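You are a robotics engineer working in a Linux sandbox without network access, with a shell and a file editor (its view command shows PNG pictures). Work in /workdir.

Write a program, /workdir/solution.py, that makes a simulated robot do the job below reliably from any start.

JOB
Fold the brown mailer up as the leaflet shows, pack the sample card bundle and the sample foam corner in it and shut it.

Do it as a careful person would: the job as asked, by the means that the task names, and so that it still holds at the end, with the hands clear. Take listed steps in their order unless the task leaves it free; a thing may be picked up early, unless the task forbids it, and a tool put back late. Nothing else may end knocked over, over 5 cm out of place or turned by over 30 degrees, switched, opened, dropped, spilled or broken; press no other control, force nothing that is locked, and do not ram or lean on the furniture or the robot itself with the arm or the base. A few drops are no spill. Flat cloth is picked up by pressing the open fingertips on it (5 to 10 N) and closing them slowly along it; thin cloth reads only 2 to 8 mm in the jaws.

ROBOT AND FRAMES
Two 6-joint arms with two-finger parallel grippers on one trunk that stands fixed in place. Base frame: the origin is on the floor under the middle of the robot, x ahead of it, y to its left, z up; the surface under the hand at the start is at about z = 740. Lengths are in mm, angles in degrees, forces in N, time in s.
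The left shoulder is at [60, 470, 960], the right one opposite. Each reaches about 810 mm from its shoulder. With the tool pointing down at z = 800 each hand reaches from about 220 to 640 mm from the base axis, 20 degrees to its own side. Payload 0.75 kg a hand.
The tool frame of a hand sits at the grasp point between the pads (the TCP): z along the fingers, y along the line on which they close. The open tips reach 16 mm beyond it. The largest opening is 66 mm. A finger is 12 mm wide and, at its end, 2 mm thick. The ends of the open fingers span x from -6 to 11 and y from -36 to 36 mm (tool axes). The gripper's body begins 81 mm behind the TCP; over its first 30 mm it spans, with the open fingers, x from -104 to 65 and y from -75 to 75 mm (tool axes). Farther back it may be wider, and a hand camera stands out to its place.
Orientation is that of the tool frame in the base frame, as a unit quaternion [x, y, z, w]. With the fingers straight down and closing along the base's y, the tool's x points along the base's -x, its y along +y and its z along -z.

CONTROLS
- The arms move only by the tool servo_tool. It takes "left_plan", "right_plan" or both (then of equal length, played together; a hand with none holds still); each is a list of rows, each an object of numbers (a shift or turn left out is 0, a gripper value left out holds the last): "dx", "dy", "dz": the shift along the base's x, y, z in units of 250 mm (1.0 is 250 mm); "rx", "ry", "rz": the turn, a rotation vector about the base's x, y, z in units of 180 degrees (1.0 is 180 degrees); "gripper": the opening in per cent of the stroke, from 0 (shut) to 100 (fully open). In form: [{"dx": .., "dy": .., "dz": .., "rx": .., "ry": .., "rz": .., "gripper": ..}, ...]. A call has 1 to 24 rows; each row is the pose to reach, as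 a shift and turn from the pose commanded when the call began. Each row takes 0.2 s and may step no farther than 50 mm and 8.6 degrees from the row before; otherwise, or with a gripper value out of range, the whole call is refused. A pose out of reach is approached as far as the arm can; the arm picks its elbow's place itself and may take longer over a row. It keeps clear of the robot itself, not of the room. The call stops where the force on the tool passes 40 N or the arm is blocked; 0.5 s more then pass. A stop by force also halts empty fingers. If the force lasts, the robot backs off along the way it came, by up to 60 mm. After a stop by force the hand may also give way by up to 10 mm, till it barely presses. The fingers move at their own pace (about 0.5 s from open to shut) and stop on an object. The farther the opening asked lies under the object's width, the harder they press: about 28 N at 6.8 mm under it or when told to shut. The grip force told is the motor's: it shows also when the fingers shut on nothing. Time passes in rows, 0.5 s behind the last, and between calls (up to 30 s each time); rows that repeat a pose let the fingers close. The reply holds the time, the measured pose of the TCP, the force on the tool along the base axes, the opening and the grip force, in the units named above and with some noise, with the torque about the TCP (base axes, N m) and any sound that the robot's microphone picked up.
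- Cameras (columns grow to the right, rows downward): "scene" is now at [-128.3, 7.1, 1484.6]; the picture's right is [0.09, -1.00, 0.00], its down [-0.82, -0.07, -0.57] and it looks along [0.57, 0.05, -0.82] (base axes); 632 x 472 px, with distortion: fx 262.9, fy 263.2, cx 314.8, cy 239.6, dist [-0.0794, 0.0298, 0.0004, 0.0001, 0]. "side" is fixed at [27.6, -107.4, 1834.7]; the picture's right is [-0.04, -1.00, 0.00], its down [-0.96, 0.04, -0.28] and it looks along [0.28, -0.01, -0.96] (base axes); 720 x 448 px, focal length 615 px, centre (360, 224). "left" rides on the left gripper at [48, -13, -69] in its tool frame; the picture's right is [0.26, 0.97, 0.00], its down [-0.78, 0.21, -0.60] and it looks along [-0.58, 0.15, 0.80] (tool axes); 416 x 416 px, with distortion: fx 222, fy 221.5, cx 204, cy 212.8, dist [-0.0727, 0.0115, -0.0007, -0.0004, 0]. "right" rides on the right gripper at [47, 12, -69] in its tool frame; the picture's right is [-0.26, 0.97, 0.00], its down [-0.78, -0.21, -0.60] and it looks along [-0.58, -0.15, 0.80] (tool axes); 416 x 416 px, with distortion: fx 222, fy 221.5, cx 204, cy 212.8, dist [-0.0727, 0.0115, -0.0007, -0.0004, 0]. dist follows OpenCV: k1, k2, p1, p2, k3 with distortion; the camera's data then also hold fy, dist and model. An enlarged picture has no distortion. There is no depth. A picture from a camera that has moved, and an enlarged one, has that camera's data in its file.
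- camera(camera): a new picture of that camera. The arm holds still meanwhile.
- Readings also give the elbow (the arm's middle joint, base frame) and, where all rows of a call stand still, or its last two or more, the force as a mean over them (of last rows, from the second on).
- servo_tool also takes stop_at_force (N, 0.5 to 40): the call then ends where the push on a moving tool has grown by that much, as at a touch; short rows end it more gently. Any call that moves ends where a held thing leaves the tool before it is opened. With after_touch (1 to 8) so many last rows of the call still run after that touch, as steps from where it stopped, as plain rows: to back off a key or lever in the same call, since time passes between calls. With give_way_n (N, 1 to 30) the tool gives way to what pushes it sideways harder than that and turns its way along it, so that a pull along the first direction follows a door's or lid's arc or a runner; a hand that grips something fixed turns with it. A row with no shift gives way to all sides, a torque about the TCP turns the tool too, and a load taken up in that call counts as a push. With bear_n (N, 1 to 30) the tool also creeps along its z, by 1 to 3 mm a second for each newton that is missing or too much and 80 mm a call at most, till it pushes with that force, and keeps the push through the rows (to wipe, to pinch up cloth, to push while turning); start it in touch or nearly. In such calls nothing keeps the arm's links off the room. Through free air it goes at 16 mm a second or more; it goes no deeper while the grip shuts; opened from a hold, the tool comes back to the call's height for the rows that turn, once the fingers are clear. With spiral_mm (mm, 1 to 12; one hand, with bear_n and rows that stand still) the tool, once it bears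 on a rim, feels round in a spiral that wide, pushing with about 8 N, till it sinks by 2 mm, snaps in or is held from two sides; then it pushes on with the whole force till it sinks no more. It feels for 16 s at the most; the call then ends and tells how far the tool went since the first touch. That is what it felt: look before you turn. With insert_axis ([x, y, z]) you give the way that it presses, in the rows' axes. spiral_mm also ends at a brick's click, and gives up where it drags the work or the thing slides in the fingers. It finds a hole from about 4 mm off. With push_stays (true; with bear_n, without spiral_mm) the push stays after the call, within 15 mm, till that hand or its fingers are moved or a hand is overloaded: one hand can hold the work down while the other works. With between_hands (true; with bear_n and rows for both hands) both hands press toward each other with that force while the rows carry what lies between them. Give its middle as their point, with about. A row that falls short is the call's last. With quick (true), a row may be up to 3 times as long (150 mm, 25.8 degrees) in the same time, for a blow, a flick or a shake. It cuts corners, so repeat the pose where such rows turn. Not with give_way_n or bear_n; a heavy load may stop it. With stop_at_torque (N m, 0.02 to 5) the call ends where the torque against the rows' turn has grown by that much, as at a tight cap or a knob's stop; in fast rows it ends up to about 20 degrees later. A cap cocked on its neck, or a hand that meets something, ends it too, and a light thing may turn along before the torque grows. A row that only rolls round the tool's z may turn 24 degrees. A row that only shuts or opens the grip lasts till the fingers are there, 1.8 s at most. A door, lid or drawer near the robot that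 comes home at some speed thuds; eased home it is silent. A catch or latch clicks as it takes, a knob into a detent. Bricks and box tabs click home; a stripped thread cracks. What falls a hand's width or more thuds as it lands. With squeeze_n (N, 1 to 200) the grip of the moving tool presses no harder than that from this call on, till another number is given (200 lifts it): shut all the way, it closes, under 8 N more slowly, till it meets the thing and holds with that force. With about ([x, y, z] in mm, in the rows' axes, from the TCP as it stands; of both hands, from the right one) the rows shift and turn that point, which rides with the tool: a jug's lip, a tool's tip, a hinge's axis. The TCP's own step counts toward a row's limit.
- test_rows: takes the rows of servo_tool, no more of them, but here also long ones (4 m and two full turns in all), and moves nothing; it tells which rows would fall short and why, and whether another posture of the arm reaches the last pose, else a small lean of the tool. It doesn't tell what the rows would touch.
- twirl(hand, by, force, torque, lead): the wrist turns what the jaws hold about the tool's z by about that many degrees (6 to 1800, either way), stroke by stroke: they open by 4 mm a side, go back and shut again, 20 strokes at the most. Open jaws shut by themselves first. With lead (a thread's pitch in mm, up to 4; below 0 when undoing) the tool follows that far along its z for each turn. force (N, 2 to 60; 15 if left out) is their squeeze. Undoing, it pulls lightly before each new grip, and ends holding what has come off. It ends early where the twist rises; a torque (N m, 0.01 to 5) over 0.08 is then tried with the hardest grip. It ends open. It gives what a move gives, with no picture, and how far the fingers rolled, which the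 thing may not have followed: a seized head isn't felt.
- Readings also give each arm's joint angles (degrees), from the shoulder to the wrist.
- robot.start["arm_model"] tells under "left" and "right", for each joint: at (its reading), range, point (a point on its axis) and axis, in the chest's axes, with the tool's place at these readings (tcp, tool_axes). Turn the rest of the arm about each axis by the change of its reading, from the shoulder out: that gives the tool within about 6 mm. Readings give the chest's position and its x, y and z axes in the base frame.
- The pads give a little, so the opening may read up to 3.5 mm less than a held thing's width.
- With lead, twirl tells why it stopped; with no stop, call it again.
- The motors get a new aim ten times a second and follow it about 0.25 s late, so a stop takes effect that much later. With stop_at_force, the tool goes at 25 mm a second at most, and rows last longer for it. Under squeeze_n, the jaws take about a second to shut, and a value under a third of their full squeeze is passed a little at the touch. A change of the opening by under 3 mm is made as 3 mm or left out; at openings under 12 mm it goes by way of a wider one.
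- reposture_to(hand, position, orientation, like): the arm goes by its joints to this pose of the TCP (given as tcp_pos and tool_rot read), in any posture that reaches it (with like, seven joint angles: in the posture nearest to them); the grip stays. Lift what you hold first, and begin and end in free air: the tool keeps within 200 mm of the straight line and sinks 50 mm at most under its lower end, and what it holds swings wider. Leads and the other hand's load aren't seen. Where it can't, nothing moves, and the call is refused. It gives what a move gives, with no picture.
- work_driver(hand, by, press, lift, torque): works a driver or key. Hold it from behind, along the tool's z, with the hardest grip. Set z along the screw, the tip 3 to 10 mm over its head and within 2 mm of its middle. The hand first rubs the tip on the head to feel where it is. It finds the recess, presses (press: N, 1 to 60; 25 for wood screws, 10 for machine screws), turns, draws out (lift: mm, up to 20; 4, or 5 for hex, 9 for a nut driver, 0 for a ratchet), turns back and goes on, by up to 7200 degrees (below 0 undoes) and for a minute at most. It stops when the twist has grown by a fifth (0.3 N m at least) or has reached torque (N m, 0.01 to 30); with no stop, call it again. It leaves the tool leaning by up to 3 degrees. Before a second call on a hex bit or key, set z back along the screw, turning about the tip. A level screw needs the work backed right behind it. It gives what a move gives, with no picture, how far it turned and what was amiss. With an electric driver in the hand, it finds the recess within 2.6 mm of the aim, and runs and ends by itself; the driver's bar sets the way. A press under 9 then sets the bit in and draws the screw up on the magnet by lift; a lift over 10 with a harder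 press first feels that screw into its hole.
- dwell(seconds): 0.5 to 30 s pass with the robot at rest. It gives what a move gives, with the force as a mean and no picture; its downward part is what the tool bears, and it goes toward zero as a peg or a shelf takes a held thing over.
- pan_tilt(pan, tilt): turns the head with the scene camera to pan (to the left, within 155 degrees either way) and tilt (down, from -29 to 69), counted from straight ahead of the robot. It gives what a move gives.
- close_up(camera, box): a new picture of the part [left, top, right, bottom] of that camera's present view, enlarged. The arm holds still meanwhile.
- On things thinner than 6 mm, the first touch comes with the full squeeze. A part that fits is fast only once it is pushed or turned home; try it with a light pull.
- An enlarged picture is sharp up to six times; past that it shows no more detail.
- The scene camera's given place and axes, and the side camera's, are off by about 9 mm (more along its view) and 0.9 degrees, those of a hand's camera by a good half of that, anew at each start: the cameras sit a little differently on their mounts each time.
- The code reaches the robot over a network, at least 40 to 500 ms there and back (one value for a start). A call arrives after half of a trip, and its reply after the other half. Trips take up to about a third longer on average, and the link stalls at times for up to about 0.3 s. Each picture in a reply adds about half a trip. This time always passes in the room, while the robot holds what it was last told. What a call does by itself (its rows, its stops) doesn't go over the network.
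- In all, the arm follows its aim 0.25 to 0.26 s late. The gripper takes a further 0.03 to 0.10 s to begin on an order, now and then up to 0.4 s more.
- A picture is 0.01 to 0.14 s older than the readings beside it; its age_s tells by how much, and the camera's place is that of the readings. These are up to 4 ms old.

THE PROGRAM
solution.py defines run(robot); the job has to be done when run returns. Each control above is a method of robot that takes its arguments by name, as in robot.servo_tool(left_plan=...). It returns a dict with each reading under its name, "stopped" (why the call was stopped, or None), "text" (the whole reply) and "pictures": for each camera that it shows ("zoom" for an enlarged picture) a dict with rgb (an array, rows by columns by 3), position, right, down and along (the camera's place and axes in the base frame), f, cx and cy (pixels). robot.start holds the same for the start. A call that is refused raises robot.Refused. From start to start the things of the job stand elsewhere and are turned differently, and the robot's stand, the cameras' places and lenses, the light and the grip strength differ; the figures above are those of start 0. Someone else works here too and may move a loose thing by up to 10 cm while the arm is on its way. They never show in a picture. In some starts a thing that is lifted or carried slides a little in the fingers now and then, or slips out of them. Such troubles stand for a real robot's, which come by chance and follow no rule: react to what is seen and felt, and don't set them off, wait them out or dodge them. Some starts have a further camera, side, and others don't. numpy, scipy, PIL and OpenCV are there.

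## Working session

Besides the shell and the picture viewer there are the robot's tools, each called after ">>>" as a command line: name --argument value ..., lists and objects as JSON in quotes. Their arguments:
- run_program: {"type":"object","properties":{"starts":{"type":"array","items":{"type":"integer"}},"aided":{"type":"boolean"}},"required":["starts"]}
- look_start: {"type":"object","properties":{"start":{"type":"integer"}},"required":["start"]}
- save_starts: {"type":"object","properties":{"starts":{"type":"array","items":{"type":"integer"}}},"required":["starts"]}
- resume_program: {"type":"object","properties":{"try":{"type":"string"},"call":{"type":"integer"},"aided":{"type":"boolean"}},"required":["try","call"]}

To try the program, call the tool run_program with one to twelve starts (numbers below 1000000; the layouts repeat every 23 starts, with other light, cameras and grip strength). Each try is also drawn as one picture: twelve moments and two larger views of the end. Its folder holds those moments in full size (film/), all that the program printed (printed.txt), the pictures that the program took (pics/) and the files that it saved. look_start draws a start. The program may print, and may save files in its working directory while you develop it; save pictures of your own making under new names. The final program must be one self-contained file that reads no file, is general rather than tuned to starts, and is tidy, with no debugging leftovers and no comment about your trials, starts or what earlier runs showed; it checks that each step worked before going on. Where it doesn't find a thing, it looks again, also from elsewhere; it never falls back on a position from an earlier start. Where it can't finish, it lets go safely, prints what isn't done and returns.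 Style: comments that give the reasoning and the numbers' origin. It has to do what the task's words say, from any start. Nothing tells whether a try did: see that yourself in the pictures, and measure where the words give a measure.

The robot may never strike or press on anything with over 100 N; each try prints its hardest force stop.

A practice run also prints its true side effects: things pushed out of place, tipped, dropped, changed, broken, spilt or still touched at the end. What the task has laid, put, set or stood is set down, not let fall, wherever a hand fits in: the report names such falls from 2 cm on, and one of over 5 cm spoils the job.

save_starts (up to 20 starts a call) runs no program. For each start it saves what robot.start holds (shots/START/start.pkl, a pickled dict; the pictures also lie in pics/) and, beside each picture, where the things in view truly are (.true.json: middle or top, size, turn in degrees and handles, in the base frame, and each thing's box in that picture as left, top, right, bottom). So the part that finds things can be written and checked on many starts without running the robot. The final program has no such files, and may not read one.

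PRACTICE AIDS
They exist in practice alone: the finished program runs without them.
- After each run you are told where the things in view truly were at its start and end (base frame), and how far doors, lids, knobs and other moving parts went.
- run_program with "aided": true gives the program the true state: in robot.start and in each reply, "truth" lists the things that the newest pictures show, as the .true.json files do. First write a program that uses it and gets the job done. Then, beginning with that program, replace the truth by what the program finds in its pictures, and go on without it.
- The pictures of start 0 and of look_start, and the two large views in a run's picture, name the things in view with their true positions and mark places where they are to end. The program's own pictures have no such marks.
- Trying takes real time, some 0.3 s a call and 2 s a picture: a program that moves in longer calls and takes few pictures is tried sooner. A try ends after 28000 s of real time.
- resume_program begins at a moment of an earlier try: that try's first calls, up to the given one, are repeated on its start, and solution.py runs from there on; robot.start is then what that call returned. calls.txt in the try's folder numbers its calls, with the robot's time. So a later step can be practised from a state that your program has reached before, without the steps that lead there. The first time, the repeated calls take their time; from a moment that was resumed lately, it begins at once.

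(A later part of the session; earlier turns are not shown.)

View /workdir/runs/115_start10/film.png

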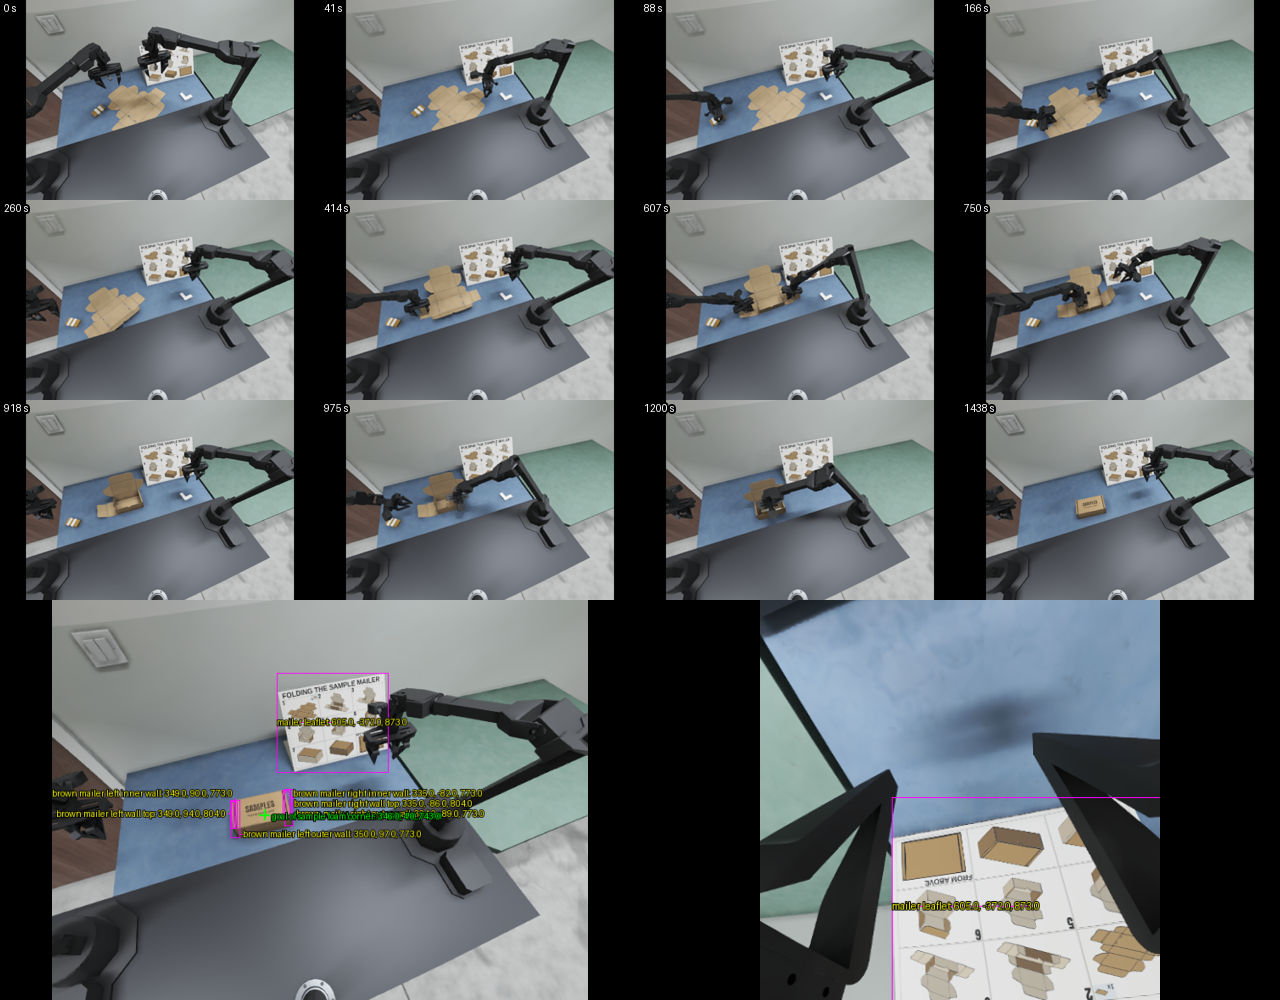

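```bash
cd /workdir; cat dev/build.py; cat src/c_vision.py
```

```text
"""Concatenates src/*.py into one file without the dev-only calls."""
import glob,re,sys
s='\n'.join(open(f).read().strip('\n')+'\n\n' for f in sorted(glob.glob('/workdir/src/*.py')))
s=''.join(l for l in s.splitlines(True) if not re.match(r'\s*self\.(note|foot|say)\(',l))
s=re.sub(r"\('(cal|space|back|front|ears|right|left|packed|wings|shut)', ('[a-z ]{10,}', )",r"(\2",s)
s=s.replace("(_, _, step)","(_, step)").replace("for _, title, _ in","for title, _ in")
s=re.sub(r'\n{4,}','\n\n\n',s).rstrip('\n')+'\n'
assert not re.search(r'self\.(note|foot|say)\(',s)
open(sys.argv[1] if len(sys.argv)>1 else '/workdir/solution.py','w').write(s); compile(s,'s','exec'); print(s.count('\n'),'lines')
# ---------------------------------------------------------------- pictures
class View:
    """A picture with its camera, and maps of how brown and how bright it is and of where the robot is."""

    def __init__(self, picture, gains=(1, 1, 1)):
        self.data = picture
        self.position = picture['position'] - TABLE
        self.axes = Rotation.from_matrix(np.c_[picture['right'], picture['down'], picture['along']]).as_matrix()
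        self.rgb = cv2.GaussianBlur(picture['rgb'] * np.float32(gains), (0, 0), 0.7)
        self.size = np.array(self.rgb.shape[1::-1])
        self.bright = self.rgb.sum(2)
        self.brown = (self.rgb[..., 0] - self.rgb[..., 2]) / (self.bright + 60)
        # The robot is black or dark grey, while board and table keep their tint in a shadow; the opening spares thin edges.
        dark = (self.bright < 130) | ((self.bright < 260) & (np.ptp(self.rgb, axis=2) < 0.04 * self.bright + 3))
        dark &= (self.brown > -0.045) & (self.brown < 0.07)
        kernel = np.ones((5, 5), np.uint8)
        self.robot = cv2.dilate(cv2.morphologyEx(dark.astype(np.uint8), cv2.MORPH_OPEN, kernel), kernel).astype(np.float32)

    def moved(self, change):
        """The same picture with its camera shifted by change[:3] and turned by change[3:]."""
        return self.at(self.position + change[:3], spin(change[3:]) @ self.axes)

    def at(self, position, axes):
        view = object.__new__(View)
        view.__dict__.update(self.__dict__, position=position, axes=axes)
        return view

    def project(self, points):
        d = (np.asarray(points, float) - self.position) @ self.axes
        depth = np.maximum(d[..., 2], 0.4 * np.linalg.norm(d, axis=-1))     # keeps what is behind out of the picture
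        x, y = d[..., 0] / depth, d[..., 1] / depth
        if 'dist' in self.data:
            k1, k2, p1, p2, k3 = self.data['dist']
            r2 = x * x + y * y
            gain = 1 + r2 * (k1 + r2 * (k2 + r2 * k3))
            x, y = (x * gain + 2 * p1 * x * y + p2 * (r2 + 2 * x * x),
                    y * gain + 2 * p2 * x * y + p1 * (r2 + 2 * y * y))
        f = self.data['f']
        return np.stack([self.data['cx'] + f * x, self.data['cy'] + self.data.get('fy', f) * y], -1)

    def scale(self, mailer):
        """Pixels per mm at the mailer."""
        return self.data['f'] / np.linalg.norm(self.position - mailer.world([0, 0, 0]))

    def evidence(self):
        """+1 where the picture is brown, -1 where it is not, and 0 on the robot."""
        return np.clip((self.brown - 0.06) / 0.05, -1, 1) * (1 - self.robot)

    def covered(self, outlines):
        """The pixels that some polygons in the room cover."""
        mask = np.zeros(self.brown.shape, np.uint8)
        for points in outlines:
            cv2.fillPoly(mask, [np.int32(self.project(points).round())], 1)
        return mask

    def inside(self, pixels):
        return ((pixels > 2) & (pixels < self.size - 3)).all(-1)


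def sample(image, pixels):
    pixels = pixels.astype(np.float32)
    return cv2.remap(image, pixels[..., 0], pixels[..., 1], cv2.INTER_LINEAR, borderMode=cv2.BORDER_REPLICATE)


def make_edges(spacing=4.0):
    """Points along all panel edges: panel number, place in the flat blank, outward direction, is it a cut edge."""
    rows = []
    for number, panel in enumerate(PANELS.values()):
        corners = panel['outline']
        sense = np.sign(cv2.contourArea(corners.astype(np.float32), True))
        for i, (a, b) in enumerate(zip(corners, np.roll(corners, -1, 0))):
            along, count = unit(b - a), max(1, int(np.linalg.norm(b - a) / spacing))
            for part in (np.arange(count) + 0.5) / count:
                rows.append([number, *(a + part * (b - a)), BOARD / 2, sense * along[1], -sense * along[0], 0, i in panel['cut']])
    rows = np.array(rows, float)
    return rows[:, 0].astype(int), rows[:, 1:4], rows[:, 4:7], rows[:, 7] > 0


EDGE_PANEL, EDGE_PLACE, EDGE_OUTWARD, EDGE_CUT = make_edges()


def edge_points(mailer, eye):
    """The edge points in the room and their directions: on the face turned to the eye, but on the outside of a wall."""
    placed = list(mailer.placed().values())
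    R = np.array([p[0] for p in placed])[EDGE_PANEL]
    points = np.einsum('nij,nj->ni', R, EDGE_PLACE) + np.array([p[1] for p in placed])[EDGE_PANEL]
    normal = R[:, :, 2] * np.sign(((eye - points) * R[:, :, 2]).sum(1))[:, None]
    face = np.where(np.abs(R[:, 2:, 2]) < 0.4, -R[:, :, 2], normal)
    return points + face * BOARD / 2, np.einsum('nij,nj->ni', R, EDGE_OUTWARD), normal


def first_hit(mailer, eye, points):
    """For the rays from the eye through the points: the first panel met (or -1), and how far beyond the point."""
    rays = points - eye
    nearest, panel_hit = np.full(len(points), np.inf), np.full(len(points), -1)
    for number, (name, (R, t)) in enumerate(mailer.placed().items()):
        origin, d = (eye - t) @ R, rays @ R
        reach = (BOARD / 2 - origin[2]) / np.where(np.abs(d[:, 2]) < 1e-9, 1e-9, d[:, 2])
        x, y = (origin[:2] + reach[:, None] * d[:, :2]).T[..., None]
        a = PANELS[name]['outline']
        b = np.roll(a, -1, 0)
        crossing = ((a[:, 1] > y) != (b[:, 1] > y)) & (x < a[:, 0] + (y - a[:, 1]) * (b[:, 0] - a[:, 0]) / (b[:, 1] - a[:, 1] + 1e-9))
        hit = (crossing.sum(1) % 2 == 1) & (reach > 0) & (reach < nearest)
        nearest[hit], panel_hit[hit] = reach[hit], number
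    return panel_hit, (nearest - 1) * np.linalg.norm(rays, axis=1)


def seen_edges(view, mailer):
    """The edge points that the view should show: numbers, pixels, outward picture directions, is it the outline."""
    points, outward, normal = edge_points(mailer, view.position)
    pixels = view.project(points)
    along = view.project(points + np.cross(normal, outward)) - pixels
    across = np.c_[along[:, 1], -along[:, 0]] / (np.linalg.norm(along, axis=1, keepdims=True) + 1e-9)
    across *= np.sign(((view.project(points + outward) - pixels) * across).sum(1))[:, None]
    ray = points - view.position
    ray /= np.linalg.norm(ray, axis=1, keepdims=True)
    aside = across @ view.axes[:, :2].T
    front, depth = first_hit(mailer, view.position, points - 2 * outward)
    visible = view.inside(pixels) & ((front == EDGE_PANEL) | (depth > -3)) & (np.abs((ray * normal).sum(1)) > 0.06)
    behind = first_hit(mailer, view.position, points + 5 * aside)[0]
    chosen = np.flatnonzero(visible & (np.linalg.norm(along, axis=1) > 0.05))
    return chosen, pixels[chosen], across[chosen], behind[chosen] < 0


def find_outline(view, pixels, across, reach):
    """Looks across the expected outline, up to reach pixels, for the step from brown to not brown."""
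    steps = np.arange(-reach - 1.5, reach + 1.6, 0.5)
    line = pixels[:, None] + across[:, None] * steps[:, None]
    brown = sample(view.brown, line)
    free = (sample(view.robot, line) < 0.1) & view.inside(line)
    fall, steps = (brown[:, :-6] - brown[:, 6:]) * free[:, 3:-3], steps[3:-3]
    best = (np.minimum(fall, 0.25) * (1 - 0.3 * np.abs(steps) / reach) + 0.1 * fall).argmax(1).clip(2, len(steps) - 3)
    near = np.take_along_axis(fall, best[:, None] + np.arange(-2, 3), 1)
    weight = near.clip(0) ** 4 + 1e-12
    offset = steps[best] + 0.5 * weight @ np.arange(-2, 3) / weight.sum(1)
    found = (near[:, 2] > 0.07) & (near[:, 0] > 0) & (near[:, 4] > 0)
    return pixels + across * offset[:, None], found, free[:, len(steps) // 2 + 3]


def fit_outline(scene, spread, reaches):
    """Fits parameters so that the model's outline lies on the pictured one.

    scene(parameters) gives the view and the mailer; spread is how far each parameter may be expected to be from
    zero. Returns the parameters, their information matrix, the number of outline points that agree, and their share.
    """
    spread = np.asarray(spread, float)
    x, prior = np.zeros(len(spread)), np.diag(spread ** -2)
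    for reach in reaches:
        view, mailer = scene(x)
        chosen, pixels, across, outline = seen_edges(view, mailer)
        if mailer.boxed:
            outline &= EDGE_PLACE[chosen, 1] < 25
        if outline.sum() < 10:
            return x, prior, 0, 0.0
        target, found, free = find_outline(view, pixels[outline], across[outline], reach)
        chosen, target, across = chosen[outline][found], target[found], across[outline][found]

        def misses(parameters):
            v, m = scene(parameters)
            return ((v.project(edge_points(m, v.position)[0][chosen]) - target) * across).sum(1)

        miss = misses(x)
        slope = np.stack([(misses(x + d) - miss) / d.sum() for d in np.diag(spread / 100)], 1)
        step = np.zeros(len(x))
        for k in range(5):
            # Cauchy weights with a shrinking scale: stray matches count less and less.
            scale = max(reach / (2 + 2 * k), 0.6)
            weight = 0.25 / (scale ** 2 + (miss + slope @ step) ** 2)
            information = slope.T @ (slope * weight[:, None]) + prior
            step = -np.linalg.solve(information, slope.T @ (weight * miss) + prior @ x)
        x = x + step
    agree = int((np.abs(miss + slope @ step) < 1.5).sum())
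    return x, information, agree, agree / max(free.sum(), agree, 1)


def carried(name):
    """A panel and all that hang on it."""
    names = [name]
    for other, panel in PANELS.items():
        if panel['parent'] in names:
            names.append(other)
    return names


def contrast(view, scale):
    """Structure tensor (xx, xy, yy) of the colours' logarithms, per mm; scale is in pixels per mm."""
    logs = cv2.GaussianBlur(np.log(view.rgb + 20), (0, 0), 0.5 * scale)
    dy, dx = np.gradient(logs * scale, axis=(0, 1))
    return cv2.GaussianBlur(np.dstack([(dx * dx).mean(2), (dx * dy).mean(2), (dy * dy).mean(2)]), (0, 0), 1.0 * scale)


def edge_support(view, tensor, mailer, name):
    """How well the picture bears out the free edges and the outline of a panel and of what hangs on it."""
    chosen, pixels, across, outline = seen_edges(view, mailer)
    keep = np.isin(EDGE_PANEL[chosen], [list(PANELS).index(n) for n in carried(name)]) & (EDGE_CUT[chosen] | outline)
    if not keep.any():
        return 0.0
    pixels, (nx, ny), outline = pixels[keep, None], across[keep].T, outline[keep]
    xx, xy, yy = sample(tensor, pixels)[:, 0].T
    sharp = np.sqrt(np.maximum(xx * nx * nx + 2 * xy * nx * ny + yy * ny * ny, 0))
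    gap = across[keep, None] * 3.5 * view.scale(mailer)
    inner, outer = sample(view.brown, pixels - gap)[:, 0], sample(view.brown, pixels + gap)[:, 0]
    support = np.minimum(sharp / 0.06, 1) + outline * np.clip((inner - outer) / 0.12, 0, 1) - 0.5 * (1 + outline) - (inner < 0.04)
    return float(support @ (sample(view.robot, pixels)[:, 0] < 0.1))
```

```bash
cd /workdir; sed -n '1,/^def fit_lid/p' src/e_find.py; sed -n '/^def white_balance/,/^class Room/p' src/e_find.py; sed -n '/^THICK/,$p' src/e_find.py
```

```text
# ---------------------------------------------------------------- finding things
TABLE_TINT = -0.082                  # how brown the table is; the board is 0.14 and grey is 0


def table_map(view, image, xs, ys, height=0.0):
    """An image of the view laid out on a level plane: rows follow xs, columns follow ys."""
    grid = np.stack([*np.meshgrid(xs, ys, indexing='ij'), np.full((len(xs), len(ys)), height)], -1)
    pixels = view.project(grid)
    return sample(image, pixels) * (view.inside(pixels) if image.ndim == 2 else view.inside(pixels)[..., None])


def search_mailer(view, guess, turns, reach):
    """Coarse place of the mailer: its silhouette is slid and turned over a map of brown (+1) and not brown (-1)."""
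    cell, half = 4.0, 100
    count = int(reach / cell) + half
    xs, ys = (middle + cell * np.arange(-count, count + 1) for middle in (guess.x, guess.y))
    evidence = table_map(view, view.evidence(), xs, ys)
    evidence[xs < 215] = 0                           # the robot's deck hides the near part
    best = (-np.inf, None)
    for turn in turns:
        shape = np.zeros((2 * half + 1, 2 * half + 1), np.uint8)
        for outline in Mailer(guess.x, guess.y, guess.yaw + turn, guess.folds).outlines():
            rays = outline - view.position
            corners = (view.position - rays * view.position[2] / rays[:, 2:])[:, :2] - [guess.x, guess.y]
            cv2.fillPoly(shape, [np.round(corners[:, ::-1] / cell + half).astype(np.int32)], 1)
        # A rim of the opposite sign keeps the shape from settling inside something larger, such as the door.
        weights = 2.0 * shape - cv2.dilate(shape, np.ones((9, 9), np.uint8))
        if guess.boxed:                              # neither the contents nor the lid count
            toward_lid = cell * np.tensordot(yawed(guess.yaw + turn)[:2, 1], np.indices(shape.shape) - half, 1)
            weights = (weights - cv2.erode(shape, np.ones((9, 9), np.uint8))) * (toward_lid < 60)
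            weights /= np.abs(weights).sum()
        _, score, _, (column, row) = cv2.minMaxLoc(cv2.matchTemplate(evidence, weights.astype(np.float32), cv2.TM_CCORR))
        if score > best[0]:
            best = (score, Mailer(xs[row + half], ys[column + half], wrap(guess.yaw + turn), guess.folds))
    return best[1]


def fit_lid(views, box):
def white_balance(view):
    """Gains for red, green and blue that take out a camera's colour cast, judged by the blue table top."""
    tint = np.percentile(table_map(view, view.brown, np.arange(250, 550, 5), np.arange(-350, 350, 5)), 25)
    change = (TABLE_TINT - tint) / 0.57              # red and blue make up 0.57 of brown's denominator
    return 1 + change, 1, 1 - change


def hull_of(mask, least):
    """Convex outline, as rows and columns, of those patches of a map that have at least so many cells."""
    patches = cv2.findContours(cv2.morphologyEx(mask.astype(np.uint8), cv2.MORPH_OPEN, np.ones((3, 3), np.uint8)),
                               cv2.RETR_EXTERNAL, cv2.CHAIN_APPROX_SIMPLE)[0]
    patches = [patch for patch in patches if cv2.contourArea(patch) > least]
    return cv2.convexHull(np.vstack(patches))[:, 0, ::-1].copy() if patches else np.zeros((1, 2), np.int32)


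def depth_in(outline, points):
    """How far each point lies inside a polygon (below zero: outside)."""
    outline = np.asarray(outline, np.float32)
    return np.array([cv2.pointPolygonTest(outline, (float(x), float(y)), True) for x, y in np.atleast_2d(points)[:, :2]])


# The gripper's rail, its two cameras, the wrist and the roots of the fingers as boxes (least and greatest x, y, z) in the tool frame.
HAND_BOXES = np.array([[(-25, -77, -110), (25, 77, -81)], [(30, -30, -105), (68, 30, -62)],
                       [(-104, -23, -150), (-25, 23, -95)], [(-30, -30, -220), (30, 30, -110)],
                       [(-18, -20, -81), (23, 20, -30)]], float)
HAND_CORNERS = np.array([(x, y, z) for box in HAND_BOXES for x in box[:, 0] for y in box[:, 1] for z in box[:, 2]])


def off_hand(way, points):
    """Least distance of some points from the body of a hand."""
    local = ((points - way.p) @ way.R)[:, None]
    return np.linalg.norm(np.maximum(HAND_BOXES[:, 0] - local, local - HAND_BOXES[:, 1]).clip(0), axis=2).min()


class Room:
THICK = 17.0                         # height of both things to be packed
BLUE, CARD, WHITE = (85, 110, 140), (170, 135, 90), (215, 215, 210)


def block(x0, x1, y0, y1):
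    return np.array([(x0, y0), (x1, y0), (x1, y1), (x0, y1)], float)


# Each thing from above, as coloured blocks in mm.
LOOKS = {'card bundle': [(block(-25, 25, -45, 45), (160, 110, 55)), (block(-26.5, 26.5, 12.3, 30.5), WHITE),
                         (block(-26.5, 26.5, -18.2, 0), WHITE)],
         'foam corner': [(block(-35, 35, -35, -11), WHITE), (block(-35, -11, -35, 35), WHITE)]}


class Thing:
    """One of the things to be packed, where it lies, and how well the picture matched it (1 at best)."""

    def __init__(self, name, x, y, yaw, match=1.0):
        self.name, self.middle, self.yaw, self.match = name, np.array([x, y, 0.0]), yaw, match

    def world(self, point):
        return np.asarray(point, float) @ yawed(self.yaw).T + self.middle

    def corners(self):
        flat = np.vstack([corners for corners, _ in LOOKS[self.name]])
        return self.world(np.c_[flat, np.zeros(len(flat))])


def hues(rgb):
    """How brown a picture is, with just a little of how bright: this hardly changes in a shadow."""
    bright = rgb.sum(2) + 60
    return np.dstack([(rgb[..., 0] - rgb[..., 2]) / bright, 0.07 * np.log(bright)])


def match_thing(view, name, near, reach, cell, yaws, top=THICK, ground=BLUE, looks=np.asarray):
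    """Slides and turns a drawing of the thing over a map of the plane of its top face, and compares their looks."""
    half = int(62 / cell)
    xs, ys = (near[k] + cell * np.arange(-int(reach[k] / cell) - half, int(reach[k] / cell) + half + 1) for k in (0, 1))
    colours = cv2.GaussianBlur(view.rgb, (0, 0), max(0.3, 0.4 * cell * view.data['f'] / np.linalg.norm(view.position - [*near[:2], top])))
    image = table_map(view, colours, xs, ys, top)
    seen = table_map(view, 1 - view.robot, xs, ys, top) > 0.5
    if seen.mean() < 0.2:
        return Thing(name, *near[:2], 0, 0.0)
    image = looks(np.where(seen[..., None], image, np.median(image[seen], 0)))
    foot = (view.position - near)[:2] * THICK / (view.position[2] - top + THICK)     # where the sides show
    best = Thing(name, *near[:2], 0, 0.0)
    for yaw in yaws:
        drawing = np.full((2 * half + 1, 2 * half + 1, 3), ground, np.uint8)
        for shade, shifts in ((0.55, (0 * foot, foot)), (1, (0 * foot,))):
            for corners, colour in LOOKS[name]:
                points = np.vstack([corners @ yawed(yaw)[:2, :2].T + shift for shift in shifts]) / cell + half
                hull = cv2.convexHull(np.round(16 * points[:, ::-1]).astype(np.int32))
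                cv2.fillConvexPoly(drawing, hull, [shade * c for c in colour], cv2.LINE_AA, 4)
        scores = cv2.matchTemplate(image, looks(cv2.GaussianBlur(drawing.astype(np.float32), (0, 0), 0.8)), cv2.TM_CCOEFF_NORMED)
        _, score, _, (column, row) = cv2.minMaxLoc(np.nan_to_num(scores))
        if score > best.match:
            best = Thing(name, xs[row + half], ys[column + half], yaw, score)
    return best


def find_thing(view, name, near, reach, **options):
    thing = match_thing(view, name, near, reach, 3, range(0, 360, 8), **options)
    return match_thing(view, name, thing.middle, (9, 9), 1, thing.yaw + np.arange(-9, 9.1, 1.5), **options)


def finger_corner(side, width):
    """The corner of a finger end that stands out farthest in the hand's picture, in the tool frame."""
    return np.array([6.5, side * (width / 2 + 0.9), 17.3])


def find_finger_corner(view, guess, side):
    """The outermost point of the black finger near the expected pixel."""
    (x, y), half = np.round(guess).astype(int), 36
    patch = cv2.resize(view.bright[y - half:y + half, x - half:x + half], None, fx=4, fy=4)
    dark = (patch < 0.45 * np.percentile(patch, [5, 75]).sum()).astype(np.uint8)
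    count, labels, stats, _ = cv2.connectedComponentsWithStats(dark)
    if count < 2:
        return guess
    rows, columns = np.nonzero(labels == 1 + stats[1:, cv2.CC_STAT_AREA].argmax())
    i = (-rows - side * 0.5 * columns).argmax()
    return (np.array([columns[i], rows[i]]) + 0.5) / 4 - 0.5 + [x - half, y - half]
```

```bash
cd /workdir; wc -l src/*.py; cat dev/build.py; cat dev/ed.py; cat src/a_geom.py src/b_model.py
```

```text
    61 src/a_geom.py
    95 src/b_model.py
   206 src/c_vision.py
   282 src/d_arm.py
   209 src/e_find.py
   174 src/f_cell.py
   129 src/g_hands.py
   521 src/h_fold.py
   223 src/i_pack.py
   284 src/j_job.py
  2184 total
"""Concatenates src/*.py into one file without the dev-only calls."""
import glob,re,sys
s='\n'.join(open(f).read().strip('\n')+'\n\n' for f in sorted(glob.glob('/workdir/src/*.py')))
s=''.join(l for l in s.splitlines(True) if not re.match(r'\s*self\.(note|foot|say)\(',l))
s=re.sub(r"\('(cal|space|back|front|ears|right|left|packed|wings|shut)', ('[a-z ]{10,}', )",r"(\2",s)
s=s.replace("(_, _, step)","(_, step)").replace("for _, title, _ in","for title, _ in")
s=re.sub(r'\n{4,}','\n\n\n',s).rstrip('\n')+'\n'
assert not re.search(r'self\.(note|foot|say)\(',s)
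open(sys.argv[1] if len(sys.argv)>1 else '/workdir/solution.py','w').write(s); compile(s,'s','exec'); print(s.count('\n'),'lines')
def sub(p,old,new):
    p='/workdir/'+p; s=open(p).read(); assert s.count(old)==1,(p,old,s.count(old)); open(p,'w').write(s.replace(old,new))
def span(p,a,b,new):
    p='/workdir/'+p; s=open(p).read(); i=s.index(a); k=s.index(b,i) if b else len(s); open(p,'w').write(s[:i]+new+s[k:])
A,B,C,D,E,F,G,H,I,J=['src/'+n+'.py' for n in 'a_geom b_model c_vision d_arm e_find f_cell g_hands h_fold i_pack j_job'.split()]
import contextlib
import itertools
import re

import cv2
import numpy as np
from scipy.optimize import least_squares
from scipy.spatial.transform import Rotation

HANDS = ('left', 'right')
SIDE = {'left': -1, 'right': 1}      # sign of the mailer's X on that hand's side
OTHER = {'left': 'right', 'right': 'left'}
# All work is done in the base frame lowered onto the table top.
TABLE = np.array([0.0, 0.0, 740.0])


class Failed(Exception):
    """A step could not be done; the text says which."""


class Moved(Failed):
    """The mailer is not where the hands went for it."""


class Blocked(Failed):
    """A hand keeps running into something, or cannot reach its place."""


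def unit(v):
    v = np.asarray(v, float)
    return v / np.linalg.norm(v)


def spin(vector):
    """Rotation matrix of a rotation vector in radians."""
    return cv2.Rodrigues(np.asarray(vector, float))[0]


def rot(axis, degrees):
    return spin(unit(axis) * np.radians(degrees))


def turn_between(R0, R1):
    return Rotation.from_matrix(R1 @ R0.T).as_rotvec()


def yawed(degrees):
    return rot([0, 0, 1], degrees)


def aim(fingers, camera):
    """Tool orientation with the fingers along one direction and the camera side (+x) toward another."""
    z = unit(fingers)
    y = unit(np.cross(z, camera))
    return np.c_[np.cross(y, z), y, z]


def wrap(degrees, period=360):
    return (degrees + period / 2) % period - period / 2


# ---------------------------------------------------------------- the mailer
# Mailer frame: origin under the middle of the base, X along it to the right, Y toward the lid.
BOARD = 3.0
HALF_X, HALF_Y = 93.2, 56.6          # creases of the side walls and of the front and back wall


def make_panels():
    """The flat blank's panels: parent, crease and outline in mm; 'cut' lists the free edges."""
    panels = {}

    def add(name, parent, crease, outward, outline, cut):
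        panels[name] = dict(parent=parent, crease=np.array([*crease, BOARD / 2]),
                            axis=np.cross([*outward, 0], [0, 0, 1.0]), outline=np.array(outline, float), cut=cut)

    def arc(x, y, r, first, last, n):
        return [(x + r * np.cos(a), y + r * np.sin(a)) for a in np.radians(np.linspace(first, last, n))]

    add('base', None, (0, 0), (1, 0), [(-93.2, -56.6), (93.2, -56.6), (93.2, 56.6), (-93.2, 56.6)], [])
    add('front', 'base', (0, -56.6), (0, -1),
        [(-90, -56.6), (-90, -119)] + arc(0, -119, 11, 180, 0, 5) + [(90, -119), (90, -56.6)], range(1, 7))
    add('back', 'base', (0, 56.6), (0, 1), [(90, 56.6), (90, 119.5), (-90, 119.5), (-90, 56.6)], [])
    add('lid', 'back', (0, 119.5), (0, 1), [(82, 119.5), (82, 229), (-82, 229), (-82, 119.5)], [])
    add('flap', 'lid', (0, 229), (0, 1),
        [(78, 229)] + arc(58, 267, 20, 0, 90, 4) + arc(-58, 267, 20, 90, 180, 4) + [(-78, 229)], range(9))
    for hand, s in SIDE.items():
        def add_side(name, parent, x, outline, cut):
            add(f'{hand} {name}', parent, (s * x, 0), (s, 0), [(s * a, b) for a, b in outline], cut)

        add_side('outer', 'base', 93.2, [(93.2, -58), (156.3, -58), (156.3, 58), (93.2, 58)], [0, 2])
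        add_side('top', f'{hand} outer', 156.3, [(156.3, -54), (163.1, -54), (163.1, 54), (156.3, 54)], [])
        add_side('inner', f'{hand} top', 163.1,
                 [(163.1, -54)] + [(225.4, y) for y in (-51, -42, -18, 18, 42, 51)] + [(163.1, 54)], [0, 1, 3, 5, 6])
        for t, wall in ((-1, 'front'), (1, 'back')):
            add_side(f'{wall} ear', wall, 90,
                     [(90, t * 59.5), (143, t * 59.5), (143, t * 101), (118, t * 115), (90, t * 117)], range(4))
        add_side('wing', 'lid', 82,
                 [(82, 121.5), (100, 126), (116, 136), (129, 151), (137, 168), (137, 203), (82, 223)], range(6))
    return panels


PANELS = make_panels()


class Mailer:
    """Where the mailer lies and how far each crease is folded (degrees, inward)."""

    def __init__(self, x, y, yaw, folds=None):
        self.x, self.y, self.yaw = x, y, yaw
        self.folds = {name: 0.0 for name in PANELS if name != 'base'} | (folds or {})

    def but(self, folds=None):
        return Mailer(self.x, self.y, self.yaw, self.folds | (folds or {}))

    def toward(self, goal, part):
        return Mailer(self.x + part * (goal.x - self.x), self.y + part * (goal.y - self.y),
                      self.yaw + part * wrap(goal.yaw - self.yaw), self.folds)

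    def off(self, other):
        """The larger of the shift and of what the turn makes at the side walls, in mm."""
        return max(np.hypot(other.x - self.x, other.y - self.y), 120 * np.radians(abs(wrap(other.yaw - self.yaw))))

    @property
    def axes(self):
        return yawed(self.yaw)

    @property
    def boxed(self):
        """With both double walls rolled in, the front half is rigid and gives the place whatever the lid does."""
        return all(self.folds[f'{hand} top'] + self.folds[f'{hand} inner'] > 160 for hand in HANDS)

    def world(self, point):
        return np.asarray(point, float) @ self.axes.T + [self.x, self.y, 0]

    def local(self, point):
        return (np.asarray(point, float) - [self.x, self.y, 0]) @ self.axes

    def placed(self):
        """For each panel the rotation and shift that carry it from the flat blank into the room."""
        out = {'base': (self.axes, np.array([self.x, self.y, 0.0]))}
        for name, fold in self.folds.items():
            panel = PANELS[name]
            R, t = out[panel['parent']]
            Q = spin(panel['axis'] * np.radians(fold))
            out[name] = (R @ Q, t + R @ (panel['crease'] - Q @ panel['crease']))
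        return out

    def outlines(self):
        return [PANELS[name]['outline'] @ R[:, :2].T + t for name, (R, t) in self.placed().items()]

    def on(self, name, x, y):
        """Mailer-frame place of the point of a panel that lies at x, y in the flat blank."""
        R, t = self.placed()[name]
        return self.local(R @ [x, y, BOARD / 2] + t)
```

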